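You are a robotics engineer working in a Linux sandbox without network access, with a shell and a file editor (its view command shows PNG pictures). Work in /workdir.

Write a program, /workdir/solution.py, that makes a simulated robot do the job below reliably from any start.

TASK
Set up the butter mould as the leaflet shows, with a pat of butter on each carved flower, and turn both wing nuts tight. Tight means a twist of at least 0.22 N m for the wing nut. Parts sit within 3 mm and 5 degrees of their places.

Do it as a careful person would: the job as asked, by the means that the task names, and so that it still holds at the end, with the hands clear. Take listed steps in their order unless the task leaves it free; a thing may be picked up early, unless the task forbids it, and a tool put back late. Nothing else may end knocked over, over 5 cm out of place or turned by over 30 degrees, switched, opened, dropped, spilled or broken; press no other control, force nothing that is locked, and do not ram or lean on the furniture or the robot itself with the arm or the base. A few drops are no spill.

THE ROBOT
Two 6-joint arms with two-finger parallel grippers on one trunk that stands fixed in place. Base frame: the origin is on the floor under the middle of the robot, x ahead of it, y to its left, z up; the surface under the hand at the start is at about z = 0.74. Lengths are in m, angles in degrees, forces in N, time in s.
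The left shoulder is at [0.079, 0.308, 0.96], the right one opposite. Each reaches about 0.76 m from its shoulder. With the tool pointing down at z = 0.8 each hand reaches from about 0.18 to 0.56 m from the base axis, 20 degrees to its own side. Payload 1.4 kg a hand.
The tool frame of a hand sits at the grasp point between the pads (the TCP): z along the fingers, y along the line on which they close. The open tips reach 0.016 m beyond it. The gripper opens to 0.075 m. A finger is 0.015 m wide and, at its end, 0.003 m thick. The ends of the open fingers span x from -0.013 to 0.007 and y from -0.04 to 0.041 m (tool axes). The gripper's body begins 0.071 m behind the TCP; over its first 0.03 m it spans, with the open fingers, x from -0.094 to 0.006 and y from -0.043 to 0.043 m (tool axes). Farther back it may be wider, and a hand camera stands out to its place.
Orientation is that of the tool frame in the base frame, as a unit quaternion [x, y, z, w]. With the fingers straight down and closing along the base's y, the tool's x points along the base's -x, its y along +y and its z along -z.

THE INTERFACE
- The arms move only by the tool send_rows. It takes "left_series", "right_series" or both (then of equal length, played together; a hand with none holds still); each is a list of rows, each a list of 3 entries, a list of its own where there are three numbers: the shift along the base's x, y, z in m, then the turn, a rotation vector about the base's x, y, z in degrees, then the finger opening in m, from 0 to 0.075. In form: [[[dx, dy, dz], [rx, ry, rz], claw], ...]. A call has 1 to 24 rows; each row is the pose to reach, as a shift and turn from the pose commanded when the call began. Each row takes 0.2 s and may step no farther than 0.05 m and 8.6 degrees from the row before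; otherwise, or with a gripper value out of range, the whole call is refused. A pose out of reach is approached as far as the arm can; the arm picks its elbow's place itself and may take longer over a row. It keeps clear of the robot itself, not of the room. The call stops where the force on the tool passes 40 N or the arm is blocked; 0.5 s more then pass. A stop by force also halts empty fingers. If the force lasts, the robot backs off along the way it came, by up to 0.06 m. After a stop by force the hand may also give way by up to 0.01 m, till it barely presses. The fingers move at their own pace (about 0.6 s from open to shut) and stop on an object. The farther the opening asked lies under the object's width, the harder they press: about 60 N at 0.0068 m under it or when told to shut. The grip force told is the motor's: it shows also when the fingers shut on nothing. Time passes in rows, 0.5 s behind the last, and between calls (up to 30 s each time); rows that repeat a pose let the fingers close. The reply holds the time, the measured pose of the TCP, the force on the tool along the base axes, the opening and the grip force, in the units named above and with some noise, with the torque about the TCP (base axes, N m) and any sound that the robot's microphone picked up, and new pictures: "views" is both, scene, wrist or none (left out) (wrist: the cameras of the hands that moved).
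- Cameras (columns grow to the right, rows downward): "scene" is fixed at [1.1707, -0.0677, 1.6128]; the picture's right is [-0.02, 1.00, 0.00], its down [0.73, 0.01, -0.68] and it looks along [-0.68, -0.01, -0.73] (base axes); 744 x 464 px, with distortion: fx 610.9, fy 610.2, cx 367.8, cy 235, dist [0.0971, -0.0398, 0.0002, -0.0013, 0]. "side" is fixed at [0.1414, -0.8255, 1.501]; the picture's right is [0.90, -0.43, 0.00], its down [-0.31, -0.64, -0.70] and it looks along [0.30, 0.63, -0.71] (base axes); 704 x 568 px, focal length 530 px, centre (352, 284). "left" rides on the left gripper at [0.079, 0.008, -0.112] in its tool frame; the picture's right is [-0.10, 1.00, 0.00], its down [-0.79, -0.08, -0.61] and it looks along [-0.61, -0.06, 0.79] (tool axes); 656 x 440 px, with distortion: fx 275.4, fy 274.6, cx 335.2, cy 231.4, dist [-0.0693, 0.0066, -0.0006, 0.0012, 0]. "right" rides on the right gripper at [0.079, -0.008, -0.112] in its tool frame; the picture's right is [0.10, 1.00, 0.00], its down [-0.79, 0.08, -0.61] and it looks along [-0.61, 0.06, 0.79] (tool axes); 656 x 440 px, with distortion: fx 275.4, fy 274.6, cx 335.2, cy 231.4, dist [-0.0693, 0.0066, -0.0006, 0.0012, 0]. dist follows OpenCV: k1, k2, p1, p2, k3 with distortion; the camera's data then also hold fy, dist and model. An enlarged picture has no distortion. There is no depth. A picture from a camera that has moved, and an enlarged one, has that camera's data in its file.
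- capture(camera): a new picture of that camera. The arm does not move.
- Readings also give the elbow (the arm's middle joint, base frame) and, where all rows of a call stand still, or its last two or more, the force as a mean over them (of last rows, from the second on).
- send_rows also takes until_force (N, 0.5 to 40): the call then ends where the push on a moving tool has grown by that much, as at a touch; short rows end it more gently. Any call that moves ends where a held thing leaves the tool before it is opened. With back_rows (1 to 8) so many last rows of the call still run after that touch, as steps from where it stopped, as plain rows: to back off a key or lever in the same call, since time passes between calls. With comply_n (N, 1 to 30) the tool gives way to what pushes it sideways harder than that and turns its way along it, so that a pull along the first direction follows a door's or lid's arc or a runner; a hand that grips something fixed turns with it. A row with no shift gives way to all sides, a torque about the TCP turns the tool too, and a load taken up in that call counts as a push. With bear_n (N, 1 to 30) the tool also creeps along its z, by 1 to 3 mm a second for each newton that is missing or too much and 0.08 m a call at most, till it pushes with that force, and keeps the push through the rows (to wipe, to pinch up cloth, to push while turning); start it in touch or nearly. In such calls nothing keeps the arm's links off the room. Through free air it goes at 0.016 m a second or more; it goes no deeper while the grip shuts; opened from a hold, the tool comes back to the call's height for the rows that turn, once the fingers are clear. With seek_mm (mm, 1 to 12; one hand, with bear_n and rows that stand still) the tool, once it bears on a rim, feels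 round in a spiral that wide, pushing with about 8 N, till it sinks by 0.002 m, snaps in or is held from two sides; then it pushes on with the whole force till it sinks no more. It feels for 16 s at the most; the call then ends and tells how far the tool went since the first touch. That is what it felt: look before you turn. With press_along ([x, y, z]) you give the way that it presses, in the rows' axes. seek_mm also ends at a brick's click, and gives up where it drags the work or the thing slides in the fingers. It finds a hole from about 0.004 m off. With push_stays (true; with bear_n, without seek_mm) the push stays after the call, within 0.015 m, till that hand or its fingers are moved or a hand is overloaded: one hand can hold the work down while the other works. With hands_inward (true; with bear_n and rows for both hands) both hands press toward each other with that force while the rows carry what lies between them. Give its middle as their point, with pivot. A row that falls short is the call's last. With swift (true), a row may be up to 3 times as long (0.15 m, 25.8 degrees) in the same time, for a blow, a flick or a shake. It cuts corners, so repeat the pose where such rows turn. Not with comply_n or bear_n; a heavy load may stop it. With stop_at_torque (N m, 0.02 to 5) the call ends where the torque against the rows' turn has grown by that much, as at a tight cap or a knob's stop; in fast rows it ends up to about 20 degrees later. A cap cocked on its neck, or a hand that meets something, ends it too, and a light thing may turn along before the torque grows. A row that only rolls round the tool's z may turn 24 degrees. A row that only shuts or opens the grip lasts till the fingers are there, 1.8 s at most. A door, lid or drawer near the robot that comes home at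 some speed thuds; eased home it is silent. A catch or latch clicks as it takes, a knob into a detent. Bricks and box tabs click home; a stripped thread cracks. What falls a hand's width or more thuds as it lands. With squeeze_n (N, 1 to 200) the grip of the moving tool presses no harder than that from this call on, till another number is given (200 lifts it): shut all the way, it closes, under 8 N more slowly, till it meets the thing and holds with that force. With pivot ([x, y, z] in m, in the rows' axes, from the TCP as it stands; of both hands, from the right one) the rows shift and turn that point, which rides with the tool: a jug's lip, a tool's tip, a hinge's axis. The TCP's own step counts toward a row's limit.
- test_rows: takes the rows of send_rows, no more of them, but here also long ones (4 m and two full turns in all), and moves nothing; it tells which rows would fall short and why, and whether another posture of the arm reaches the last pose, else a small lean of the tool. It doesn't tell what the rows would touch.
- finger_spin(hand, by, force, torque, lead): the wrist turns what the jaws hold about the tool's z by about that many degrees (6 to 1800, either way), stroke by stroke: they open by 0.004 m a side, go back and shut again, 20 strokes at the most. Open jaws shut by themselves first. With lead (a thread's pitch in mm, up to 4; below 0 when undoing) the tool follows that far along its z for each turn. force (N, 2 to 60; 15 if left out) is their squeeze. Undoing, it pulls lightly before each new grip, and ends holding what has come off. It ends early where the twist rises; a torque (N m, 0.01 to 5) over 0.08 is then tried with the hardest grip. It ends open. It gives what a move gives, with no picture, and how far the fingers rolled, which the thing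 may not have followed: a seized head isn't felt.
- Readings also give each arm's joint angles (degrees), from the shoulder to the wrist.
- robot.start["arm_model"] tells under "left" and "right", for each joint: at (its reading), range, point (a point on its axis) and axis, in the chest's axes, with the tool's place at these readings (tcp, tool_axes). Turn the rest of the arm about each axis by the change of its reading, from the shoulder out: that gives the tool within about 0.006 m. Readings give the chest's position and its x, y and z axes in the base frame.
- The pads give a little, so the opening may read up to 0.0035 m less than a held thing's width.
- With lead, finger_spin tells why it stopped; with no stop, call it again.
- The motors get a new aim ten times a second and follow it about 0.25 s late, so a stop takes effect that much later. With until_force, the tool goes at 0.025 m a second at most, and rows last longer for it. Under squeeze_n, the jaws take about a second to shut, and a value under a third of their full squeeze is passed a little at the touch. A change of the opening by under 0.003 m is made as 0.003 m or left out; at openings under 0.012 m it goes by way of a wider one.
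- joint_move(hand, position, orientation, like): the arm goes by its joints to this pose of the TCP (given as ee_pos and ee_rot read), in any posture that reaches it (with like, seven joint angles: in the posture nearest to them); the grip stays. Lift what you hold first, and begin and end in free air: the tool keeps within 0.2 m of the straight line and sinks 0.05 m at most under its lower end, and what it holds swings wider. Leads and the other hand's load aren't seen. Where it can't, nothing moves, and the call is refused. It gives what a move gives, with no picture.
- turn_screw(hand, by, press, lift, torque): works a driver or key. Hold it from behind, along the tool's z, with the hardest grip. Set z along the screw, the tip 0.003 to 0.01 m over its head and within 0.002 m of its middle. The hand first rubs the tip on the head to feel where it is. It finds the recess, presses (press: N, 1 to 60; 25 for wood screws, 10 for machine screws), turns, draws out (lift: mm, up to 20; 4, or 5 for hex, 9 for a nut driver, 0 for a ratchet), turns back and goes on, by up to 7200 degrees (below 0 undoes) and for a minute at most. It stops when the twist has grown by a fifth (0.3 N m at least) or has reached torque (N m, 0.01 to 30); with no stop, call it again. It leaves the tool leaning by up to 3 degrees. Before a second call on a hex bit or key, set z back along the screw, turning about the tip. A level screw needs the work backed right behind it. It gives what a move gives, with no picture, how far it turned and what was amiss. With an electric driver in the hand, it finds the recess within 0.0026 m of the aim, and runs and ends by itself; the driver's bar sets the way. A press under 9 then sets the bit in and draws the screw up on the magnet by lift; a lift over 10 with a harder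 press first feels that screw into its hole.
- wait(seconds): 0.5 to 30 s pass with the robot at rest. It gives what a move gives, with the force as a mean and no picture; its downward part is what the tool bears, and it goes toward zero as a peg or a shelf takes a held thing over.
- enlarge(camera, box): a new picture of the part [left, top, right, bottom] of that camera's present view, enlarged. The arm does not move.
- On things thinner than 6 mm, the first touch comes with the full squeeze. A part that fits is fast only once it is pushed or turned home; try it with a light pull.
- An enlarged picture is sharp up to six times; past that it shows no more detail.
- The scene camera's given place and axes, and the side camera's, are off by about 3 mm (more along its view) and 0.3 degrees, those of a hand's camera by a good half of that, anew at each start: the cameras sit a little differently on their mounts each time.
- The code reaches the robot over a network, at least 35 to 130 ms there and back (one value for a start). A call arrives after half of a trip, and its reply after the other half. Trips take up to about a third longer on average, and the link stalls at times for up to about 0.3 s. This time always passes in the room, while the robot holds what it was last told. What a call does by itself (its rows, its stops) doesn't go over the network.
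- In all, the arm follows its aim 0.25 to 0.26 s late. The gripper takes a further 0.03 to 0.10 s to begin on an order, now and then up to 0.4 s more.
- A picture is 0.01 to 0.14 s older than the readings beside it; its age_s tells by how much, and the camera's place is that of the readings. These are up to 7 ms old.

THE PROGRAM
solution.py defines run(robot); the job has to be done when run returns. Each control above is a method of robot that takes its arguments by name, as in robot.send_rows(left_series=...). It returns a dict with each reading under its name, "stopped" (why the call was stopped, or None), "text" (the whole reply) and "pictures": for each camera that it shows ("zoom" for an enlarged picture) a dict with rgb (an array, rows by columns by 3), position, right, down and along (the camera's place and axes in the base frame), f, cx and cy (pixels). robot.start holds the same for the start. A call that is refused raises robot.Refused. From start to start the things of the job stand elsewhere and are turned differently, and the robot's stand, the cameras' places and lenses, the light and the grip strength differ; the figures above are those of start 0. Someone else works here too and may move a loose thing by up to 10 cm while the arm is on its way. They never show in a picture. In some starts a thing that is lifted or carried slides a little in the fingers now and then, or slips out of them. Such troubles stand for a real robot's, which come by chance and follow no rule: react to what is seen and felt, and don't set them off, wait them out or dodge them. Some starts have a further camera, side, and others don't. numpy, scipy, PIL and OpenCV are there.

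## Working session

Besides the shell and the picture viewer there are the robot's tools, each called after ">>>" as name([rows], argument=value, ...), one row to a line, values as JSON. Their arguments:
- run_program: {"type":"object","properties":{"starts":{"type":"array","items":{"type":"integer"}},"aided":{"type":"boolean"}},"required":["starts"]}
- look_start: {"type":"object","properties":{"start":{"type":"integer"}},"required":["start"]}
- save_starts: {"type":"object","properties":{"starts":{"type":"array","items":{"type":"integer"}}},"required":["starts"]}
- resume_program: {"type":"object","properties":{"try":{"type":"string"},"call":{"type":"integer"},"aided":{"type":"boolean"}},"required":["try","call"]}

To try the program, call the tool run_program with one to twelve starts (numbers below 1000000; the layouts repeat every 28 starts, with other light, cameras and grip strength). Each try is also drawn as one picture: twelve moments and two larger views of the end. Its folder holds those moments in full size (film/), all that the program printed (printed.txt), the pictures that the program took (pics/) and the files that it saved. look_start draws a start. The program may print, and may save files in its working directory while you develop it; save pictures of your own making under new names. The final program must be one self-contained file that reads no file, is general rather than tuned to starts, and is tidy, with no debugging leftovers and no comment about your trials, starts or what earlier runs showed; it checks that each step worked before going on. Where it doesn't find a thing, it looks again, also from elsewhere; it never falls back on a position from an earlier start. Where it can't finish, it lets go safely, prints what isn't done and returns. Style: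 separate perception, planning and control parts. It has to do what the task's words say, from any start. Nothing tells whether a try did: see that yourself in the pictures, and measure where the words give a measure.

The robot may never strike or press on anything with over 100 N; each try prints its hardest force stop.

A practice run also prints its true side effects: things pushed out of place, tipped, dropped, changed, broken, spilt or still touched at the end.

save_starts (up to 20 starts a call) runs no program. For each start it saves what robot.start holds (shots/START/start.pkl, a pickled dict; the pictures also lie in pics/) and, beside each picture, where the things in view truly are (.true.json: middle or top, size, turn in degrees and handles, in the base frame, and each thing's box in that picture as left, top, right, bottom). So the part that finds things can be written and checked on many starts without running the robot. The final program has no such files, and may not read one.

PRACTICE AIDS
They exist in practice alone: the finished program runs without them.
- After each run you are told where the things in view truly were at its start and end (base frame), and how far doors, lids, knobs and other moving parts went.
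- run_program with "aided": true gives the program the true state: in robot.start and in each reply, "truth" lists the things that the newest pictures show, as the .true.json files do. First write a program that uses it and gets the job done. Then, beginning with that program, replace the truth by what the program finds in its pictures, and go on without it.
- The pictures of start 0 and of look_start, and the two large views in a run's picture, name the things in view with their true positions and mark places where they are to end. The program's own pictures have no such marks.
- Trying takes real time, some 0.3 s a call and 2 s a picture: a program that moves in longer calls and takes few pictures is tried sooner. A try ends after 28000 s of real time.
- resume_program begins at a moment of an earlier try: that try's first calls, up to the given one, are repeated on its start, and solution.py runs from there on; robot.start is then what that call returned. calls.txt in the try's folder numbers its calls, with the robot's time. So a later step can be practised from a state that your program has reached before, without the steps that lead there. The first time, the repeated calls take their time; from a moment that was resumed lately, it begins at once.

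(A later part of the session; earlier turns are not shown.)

View /workdir/v/a.png

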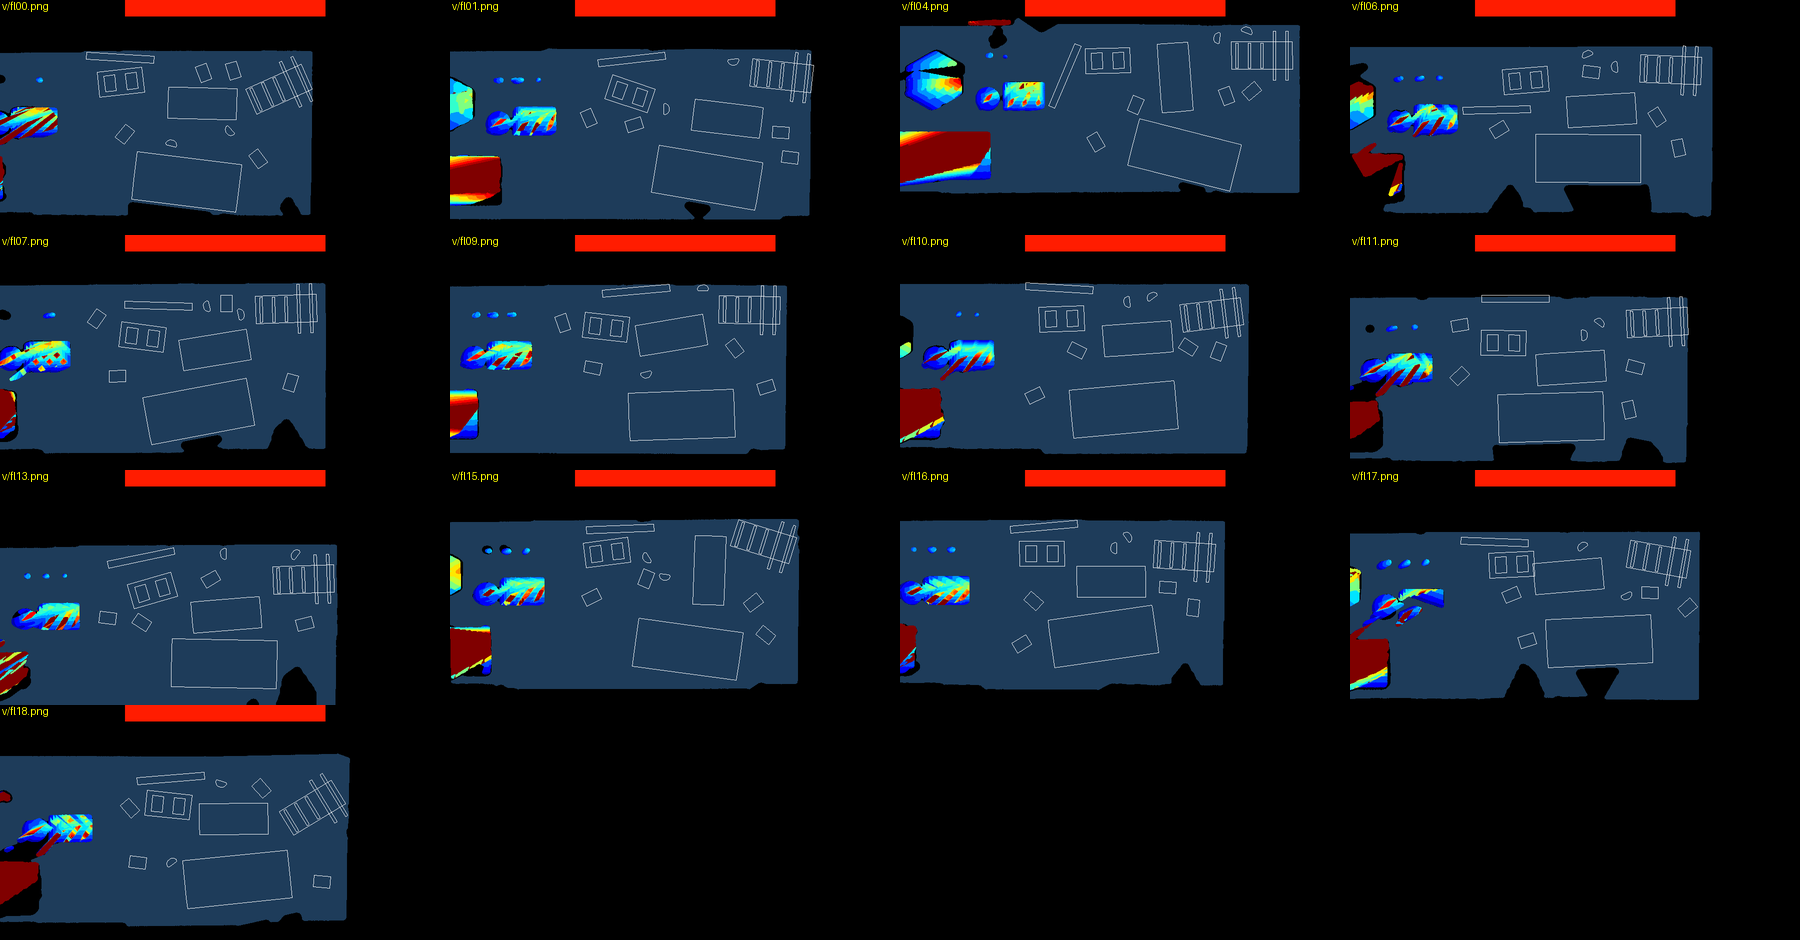

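```bash
cd /workdir; ls; wc -l src/*.py; cat src/geom.py src/kin.py src/shapes.py
```

```text
dev.py
lay.py
mont.py
pics
runs
shots
solution.py
src
start0
t_ba.py
t_but.py
t_but2.py
t_but3.py
t_col.py
t_det.py
t_det2.py
t_det3.py
t_dim.py
t_dims.py
t_err.py
t_fing.py
t_fing2.py
t_fit.py
t_go.py
t_jerr.py
t_jerr2.py
t_kin.py
t_look.py
t_noise.py
t_nut.py
t_plan.py
topdown.py
v
   137 src/control.py
    51 src/explore.py
   282 src/finding.py
    89 src/geom.py
   140 src/harness.py
    95 src/job.py
    70 src/kin.py
   401 src/planning.py
   231 src/shapes.py
   447 src/skills.py
   289 src/vision.py
   372 src/world.py
  2604 total
import functools
import math

import cv2
import numpy as np
from scipy.spatial.transform import Rotation

# ---------------------------------------------------------------- geometry

UP = np.array([0.0, 0.0, 1.0])
MM = 0.001
DEG = math.pi / 180


def unit(v):
    v = np.asarray(v, float)
    return v / (np.linalg.norm(v, axis=-1, keepdims=True) + 1e-12)


def norm(v):
    return float(np.linalg.norm(v))


def exp_rot(v):
    return cv2.Rodrigues(np.asarray(v, float).reshape(3, 1))[0]


def log_rot(rot):
    return Rotation.from_matrix(rot).as_rotvec()


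def rot_x(a):
    return exp_rot([a, 0, 0])


def rot_y(a):
    return exp_rot([0, a, 0])


def rot_z(a):
    return exp_rot([0, 0, a])


def pose(rot=None, pos=(0, 0, 0)):
    m = np.eye(4)
    if rot is not None:
        m[:3, :3] = rot
    m[:3, 3] = pos
    return m


def shift(x, y, z):
    return pose(None, (x, y, z))


def inv(m):
    return pose(m[:3, :3].T, -m[:3, :3].T @ m[:3, 3])


def apply(m, pts):
    return np.asarray(pts, float) @ m[:3, :3].T + m[:3, 3]


def moved(m, by=(0, 0, 0), turn=None):
    """The pose m shifted, and turned about its own origin, in the outer frame's axes."""
    return pose(m[:3, :3] if turn is None else exp_rot(turn) @ m[:3, :3], m[:3, 3] + by)


def pose_gap(a, b):
    """Shift and turn that take pose a to pose b."""
    return b[:3, 3] - a[:3, 3], log_rot(b[:3, :3] @ a[:3, :3].T)


def yaw_of(m):
    return math.atan2(m[1, 0], m[0, 0])


def wrap(a, period=2 * math.pi):
    return (a + period / 2) % period - period / 2


def dots(path, spacing):
    path = np.array(path, float)
    return np.vstack([np.linspace(a, b, int(norm(b - a) / spacing) + 2)[:-1] for a, b in zip(path, path[1:])] + [path[-1]])


def tool_rot(heading, lean):
    """Fingers closing level, leaning from straight down toward `heading` (away from the camera)."""
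    return rot_z(heading) @ rot_y(math.pi - lean)
from geom import *


class Kinematics:
    """Closed-form model of one arm. Joints: swing, shoulder, elbow, pitch, side, roll (radians)."""

    def __init__(self, model, chest):
        keep = [0, 1, 3, 4, 5, 6]
        point = np.array(model["point"])[keep] + chest
        axis = unit(np.array(model["axis"])[keep])
        at = np.array(model["at"])[keep] * DEG
        tool = pose(Rotation.from_matrix(np.array(model["tool_axes"]).T).as_matrix(), model["tcp"] + chest)
        along = tool[:3, 2]
        wrist = point[5] + along * ((point[4] - point[5]) @ along)
        self.foot = np.array([point[0][0], point[0][1], point[1][2]])
        self.offset = norm((point[1] - point[0])[:2])
        self.upper = norm(point[2] - point[1])
        self.fore = norm(point[3] - point[2])
        self.neck = norm(wrist - point[3])
        self.wrist = apply(inv(tool), wrist) * [1, 0, 1]
        q = self.solve(tool)[0]
        natural = self.frames(q)[1]
        self.sign = np.sign((natural * axis).sum(1))
        self.zero = q - self.sign * at
        ends = np.array(model["range"])[keep] * DEG * self.sign[:, None] + self.zero[:, None]
        self.low, self.high = ends.min(1), ends.max(1)

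    def solve(self, tool):
        """Joint angles for tool poses (..., 4, 4), and how far short of full stretch the arm is."""
        x, z = tool[..., :3, 0], tool[..., :3, 2]
        w = tool[..., :3, :3] @ self.wrist + tool[..., :3, 3] - self.foot
        swing = np.arctan2(w[..., 1], w[..., 0])
        c, s = np.cos(swing), np.sin(swing)
        z_out, z_side = c * z[..., 0] + s * z[..., 1], c * z[..., 1] - s * z[..., 0]
        x_out, x_side = c * x[..., 0] + s * x[..., 1], c * x[..., 1] - s * x[..., 0]
        aim = np.arctan2(z_out, z[..., 2]) % (2 * np.pi)
        side = np.arcsin(np.clip(z_side, -1, 1))
        ca, sa = np.cos(aim), np.sin(aim)
        roll = np.arctan2(x_side * np.cos(side) - (x_out * sa + x[..., 2] * ca) * np.sin(side),
                          x_out * ca - x[..., 2] * sa)
        out = np.hypot(w[..., 0], w[..., 1]) - self.offset - self.neck * sa
        high = w[..., 2] - self.neck * ca
        span = np.hypot(out, high)
        elbow = np.arccos(np.clip((span ** 2 - self.upper ** 2 - self.fore ** 2) / (2 * self.upper * self.fore), -1, 1))
        shoulder = np.arctan2(out, high) - np.arctan2(self.fore * np.sin(elbow), self.upper + self.fore * np.cos(elbow))
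        q = np.stack([swing, shoulder, elbow, aim - shoulder - elbow, side, roll], -1)
        return q, self.upper + self.fore - span

    def frames(self, q):
        """Points on the joints' axes, the axes, and the tool's pose."""
        rot = rot_z(q[0])
        points, axes = [self.foot], [UP]
        p = self.foot + rot[:, 0] * self.offset
        for angle, length in zip(q[1:4], (self.upper, self.fore, self.neck)):
            points.append(p)
            axes.append(rot[:, 1])
            rot = rot @ rot_y(angle)
            p = p + rot[:, 2] * length
        axes.append(-rot[:, 0])
        rot = rot @ rot_x(-q[4])
        axes.append(rot[:, 2])
        rot = rot @ rot_z(q[5])
        return np.array(points + [p, p]), np.array(axes), pose(rot, p - rot @ self.wrist)

    def jacobian(self, q):
        points, axes, tool = self.frames(q)
        return np.vstack([np.cross(axes, tool[:3, 3] - points).T, axes.T])

    def from_reading(self, angles):
        return np.array(angles)[[0, 1, 3, 4, 5, 6]] * DEG * self.sign + self.zero
from geom import *
from scipy.spatial import ConvexHull


class Shape:
    """A part as the cameras see it: edges, upright cylinders, and convex solids that hide things. Built in mm."""

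    def __init__(self, name, size):
        self.name, self.size = name, np.array(size) * MM
        self.lines, self.rods, self.solids = [], [], []

    def line(self, a, b, face1, face2, rounding=0.0, weight=1.0):
        self.lines.append([*np.multiply(a, MM), *np.multiply(b, MM), *face1, *face2, rounding * MM, weight])

    def prism(self, outline, low, high, rot=np.eye(3), rounding=0.0, ribs=True, inward=False, ends=(1, 1), weight=1.0):
        """Edges of an anticlockwise outline drawn out along z (of the frame rot); inward makes it a hollow."""
        pts = np.column_stack([outline, np.zeros(len(outline))])
        ahead = np.roll(pts, -1, 0)
        sides = unit(np.cross(ahead - pts, UP)) * (-1 if inward else 1)
        for i, (a, b) in enumerate(zip(pts, ahead)):
            for z, way, end in ((low, -1, ends[0]), (high, 1, ends[1])):
                if end:
                    self.line(rot @ (a + UP * z), rot @ (b + UP * z), rot @ sides[i], rot @ UP * way * np.sign(end),
                              rounding if end > 0 else 0, weight * abs(end))
            if ribs:
                bulges = np.cross(sides[i - 1], sides[i])[2] > 0 and not inward
                self.line(rot @ (a + UP * low), rot @ (a + UP * high), rot @ sides[i - 1], rot @ sides[i],
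                          rounding if bulges else 0, weight)

    def solid(self, corners):
        corners = np.array(corners, float) * MM
        self.solids.append((np.unique(ConvexHull(corners).equations.round(6), axis=0), corners))

    def block(self, xs, ys, zs):
        self.solid([(x, y, z) for x in xs for y in ys for z in zs])

    def rod(self, x, radius, low, high, rounding=0.0, ends=(-1, 1), weight=1.0):
        self.prism(circle(x, radius), low, high, rounding=rounding, ribs=False, ends=ends, weight=weight)
        self.rods.append([x * MM, radius * MM, low * MM, high * MM, weight])
        self.solid([(*p, z) for p in circle(x, radius, 8) for z in (low, high)])

    def done(self):
        self.lines, self.rods = np.array(self.lines).reshape(-1, 14), np.array(self.rods).reshape(-1, 5)
        self.corners = np.vstack([c for _, c in self.solids])
        rim = np.vstack([self.corners, *(dots(line.reshape(2, 3), 0.012) for line in self.lines[:, :6])])
        self.rim = rim[np.unique(np.rint(rim / 0.006), axis=0, return_index=True)[1]]
        return self


def circle(x, radius, count=20):
    a = (np.arange(count) + 0.5) * 2 * math.pi / count
    radius = radius * 2 / (1 + math.cos(math.pi / count))
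    return np.column_stack([x + radius * np.cos(a), radius * np.sin(a)])


def rectangle(half_x, half_y, y=0.0):
    return [(-half_x, y - half_y), (half_x, y - half_y), (half_x, y + half_y), (-half_x, y + half_y)]


STANDING = rot_x(math.pi / 2)
D = dict(bx=137, by=62, bz=24, gx=98.5, gy=29, gw=5.4, gd=6, px=39, pd=20, pr=3, ph=5, sx=118, sr=8, sh=73, tr=3.6, th=96,
         lx=98, lz=56, ls=78, lw=5.45, ld=28, lf=0.0, lr=1.15, lt=5, cx=50, cz=50, cs=29, cw=5.5, cd=23, cf=0.0,
         qx=33, qy=23, qz=12, qb=3.3, ux=32, uy=22, uz=28, ur=2, kx=33, ky=23, kz=10.5, kr=10.2, kh=32, kb=1.4,
         ax=135, ay=14, az=14, ah=5.5, ar=1.3, nr=9, nh=12, nt=1.8, nb=4,
         w0x=8, w0z=2.4, w1x=16.9, w1z=5.3, w2x=23, w2z=16.4, w3x=19.8, w3z=23, w4x=13.4, w4z=23, w5x=7.9, w5z=12.1,
         rx=122, ry=55, rz=8, rl=20, rh=20, ri=6, ro=12)


def make_base(d=D):
    s = Shape("base", (274, 124, 120))
    s.prism(rectangle(d['bx'], d['by']), 2, d['bz'])
    s.block((-d['bx'], d['bx']), (-d['by'], d['by']), (2, d['bz'] - d['gd']))
    top = (d['bz'] - d['gd'], d['bz'])
    s.block((-d['bx'], d['bx']), (d['gw'] - d['gy'], d['gy'] - d['gw']), top)
    for way in (-1, 1):
        s.block((-d['bx'], d['bx']), (way * (d['gy'] + d['gw']), way * d['by']), top)
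        s.block((way * d['gx'], way * d['bx']), (-d['by'], d['by']), top)
        s.prism(rectangle(d['gx'], d['gw'], way * d['gy']), *top, ribs=False, inward=True, ends=(0, 1))
        s.rod(way * d['sx'], d['sr'], d['bz'], d['bz'] + d['sh'])
        s.rod(way * d['sx'], d['tr'], d['bz'] + d['sh'], d['bz'] + d['th'], rounding=1, ends=(0, 1))
        for peg in (-d['pd'], d['pd']):
            s.rod(way * d['px'] + peg, d['pr'], d['bz'], d['bz'] + d['ph'], rounding=1.5)
    return s.done()


def make_board(name, half, height, slots, width, depth, flare, from_top, d):
    s = Shape(name, (2 * half, 10, height))
    edge, floor = (height, height - depth) if from_top else (0, depth)
    notched = [p for x in slots for p in ((x - width - flare, edge), (x - width, floor), (x + width, floor),
                                          (x + width + flare, edge))]
    outline = [(-half, edge), *notched, (half, edge), (half, height - edge), (-half, height - edge)]
    t = d['lt']
    s.prism(outline[::-1] if from_top else outline, -t, t, STANDING, rounding=d['lr'])
    s.block((-half, half), (-t, t), (floor, height - edge))
    walls = [-half, *(x + w for x in slots for w in (-width - flare / 2, width + flare / 2)), half]
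    for span in zip(walls[::2], walls[1::2]):
        s.block(span, (-t, t), (floor, edge))
    return s.done()


def make_long(d=D):
    return make_board("long side", d['lx'], d['lz'], (-d['ls'], 0, d['ls']), d['lw'], d['ld'], d['lf'], True, d)


def make_cross(d=D):
    return make_board("cross board", d['cx'], d['cz'], (-d['cs'], d['cs']), d['cw'], d['cd'], d['cf'], False, d)


def make_box(name, x, y, z, rounding):
    s = Shape(name, (2 * x, 2 * y, z))
    s.prism(rectangle(x, y), 0, z, rounding=rounding)
    s.block((-x, x), (-y, y), (0, z))
    return s


def make_plate(d=D):
    return make_box("carved plate", d['qx'], d['qy'], d['qz'], 0).done()


def make_butter(d=D, squeezed=(1, 1)):
    return make_box("butter pat", d['ux'] * squeezed[0], d['uy'] * squeezed[1], d['uz'], d['ur']).done()


def make_block(d=D):
    s = make_box("pressing block", d['kx'], d['ky'], d['kz'], d['kb'])
    s.rod(0, d['kr'], d['kz'], d['kh'], rounding=d['kb'])
    return s.done()


def make_bar(d=D):
    s = make_box("press bar", d['ax'], d['ay'], d['az'], d['ar'])
    for way in (-1, 1):
        s.prism(circle(way * d['sx'], d['ah']), 0, d['az'], ribs=False, inward=True)
    return s.done()


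def make_nut(d=D):
    s = Shape("wing nut", (46, 18, 23))
    s.rod(0, d['nr'], 0, d['nh'], ends=(1, 1))
    s.prism(circle(0, d['nb']), 0, d['nh'], ribs=False, inward=True)
    wing = np.array([(d[f'w{i}x'], d[f'w{i}z']) for i in range(6)])
    for outline in (wing, (wing * [-1, 1])[::-1]):
        s.prism(outline, -d['nt'], d['nt'], STANDING, rounding=0.4)
        s.solid([(x, y, z) for x, z in outline for y in (-d['nt'], d['nt'])])
    return s.done()


def make_rack(d=D):
    s = make_box("board stand", d['rx'], d['ry'], d['rz'], 1)
    for x in range(-100, 101, 50):
        for way in (-1, 1):
            span = sorted((x + way * d['ri'], x + way * d['ro']))
            s.prism([(span[0], -d['rl']), (span[1], -d['rl']), (span[1], d['rl']), (span[0], d['rl'])], d['rz'], d['rh'],
                    rounding=1, ends=(0, 1), weight=0.3)
            s.block(span, (-d['rl'], d['rl']), (d['rz'], d['rh']))
    return s.done()


RACK_SLOTS = [("long side" if x < 0 else "cross board", pose(rot_z(math.pi / 2), (x * MM, 0, 8 * MM))) for x in range(-100, 101, 50)]


def make_full_rack():
    s = make_box("full stand", 122, 55, 8, 1)
    for kind, place in RACK_SLOTS:
        board = SHAPES[kind]
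        for line in board.lines:
            s.line(*apply(place, line[:6].reshape(2, 3)) / MM, *line[6:12].reshape(2, 3) @ place[:3, :3].T, line[12] / MM)
        for _, corners in board.solids:
            s.solid(apply(place, corners) / MM)
    return s.done()


def make_mould():
    """The room that the finished mould takes up."""
    s = make_box("mould", 140, 65, 24, 0)
    s.block((-100, 100), (-53, 53), (0, 74))
    s.block((-143, 143), (-20, 20), (0, 134))
    return s.done()


def make_slate(d=D):
    return make_box("slate", 90, 50, 8, 0.5).done()


def make_leaflet():
    s = Shape("leaflet", (420, 193, 265))
    slope, front = math.radians(30), -94
    tilt = rot_x(-slope)
    s.prism([(-210, 0), (210, 0), (210, 304), (-210, 304)], -1.5, 1.5, tilt @ STANDING)
    s.lines = [[*np.add(row[:3], [0, front * MM, 0]), *np.add(row[3:6], [0, front * MM, 0]), *row[6:]] for row in s.lines]
    for low in range(0, 304, 38):
        s.solid([tilt @ (x, y, z) + (0, front, 0) for x in (-210, 210) for y in (-1.5, 1.5) for z in (low, low + 38)])
    s.prism(rectangle(210, 96), 0, 2, ribs=False, ends=(0, 1))
    s.block((-210, 210), (-96, 96), (0, 2))
    return s.done()


FINGER_BACK = np.array([(2.5, 16), (-5.7, 15), (-8.5, 12), (-12.1, 8), (-16.6, 3), (-20.8, -3), (-26.5, -12), (-34.1, -24),
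                        (-56, -40), (-80, -45), (-94, -50), (-94, -70)])
FINGER_FRONT = np.array([(6.0, 3.0, 12), (6.2, 3.9, 6), (6.4, 5.1, -2), (6.6, 6.2, -10), (6.8, 8.7, -18), (7.0, 12, -26),
                         (7.2, 15, -34), (7.2, 26, -52), (7.2, 26, -70)])


def make_finger(way):
    s = Shape("finger", (0, 0, 0))
    back = [(x, 0, z) for x, z in FINGER_BACK]
    front = [(x, way * y, z) for x, y, z in FINGER_FRONT]
    for a, b in zip(back[:7], back[1:]):
        s.line(a, b, (0, -way, 0), (-0.7, 0, 0.7))
    for a, b in zip(front[:6], front[1:]):
        s.line(a, b, (1, 0, 0), (0, way, 0))
    s.line((5, 0, 16), (5, way * 2, 16), (1, 0, 0), (0, 0, 1), weight=3)
    s.solid([(5, 0, 16), (5, way * 2, 16), (6.6, 0, -12), (-26, way * 6, -12), *back[1:7], *front[:4]])
    s.solid([(6.6, 0, -12), (7.2, 0, -70), (-26, way * 6, -12), (-70, way * 26, -60), (-70, 0, -60), back[6], *front[3:]])
    return s.done()


def make_palm():
    s = Shape("palm", (0, 0, 0))
    s.block((-94, 7), (-55, 55), (-105, -55))
    s.block((-76, -12), (-32, 32), (-190, -105))
    return s.done()


MAKE = {"mould base": make_base, "long side": make_long, "cross board": make_cross, "carved plate": make_plate,
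        "butter pat": make_butter, "pressing block": make_block, "press bar": make_bar, "wing nut": make_nut,
        "board stand": make_rack, "butter slate": make_slate, "leaflet": make_leaflet}
SHAPES = {shape.name: shape for shape in (make() for make in MAKE.values())}
FINGERS = (make_finger(-1), make_finger(1))
PALM, MOULD, FULL_RACK = make_palm(), make_mould(), make_full_rack()
BEAM = make_box("beam", 100, 400, 60, 0).done()
```

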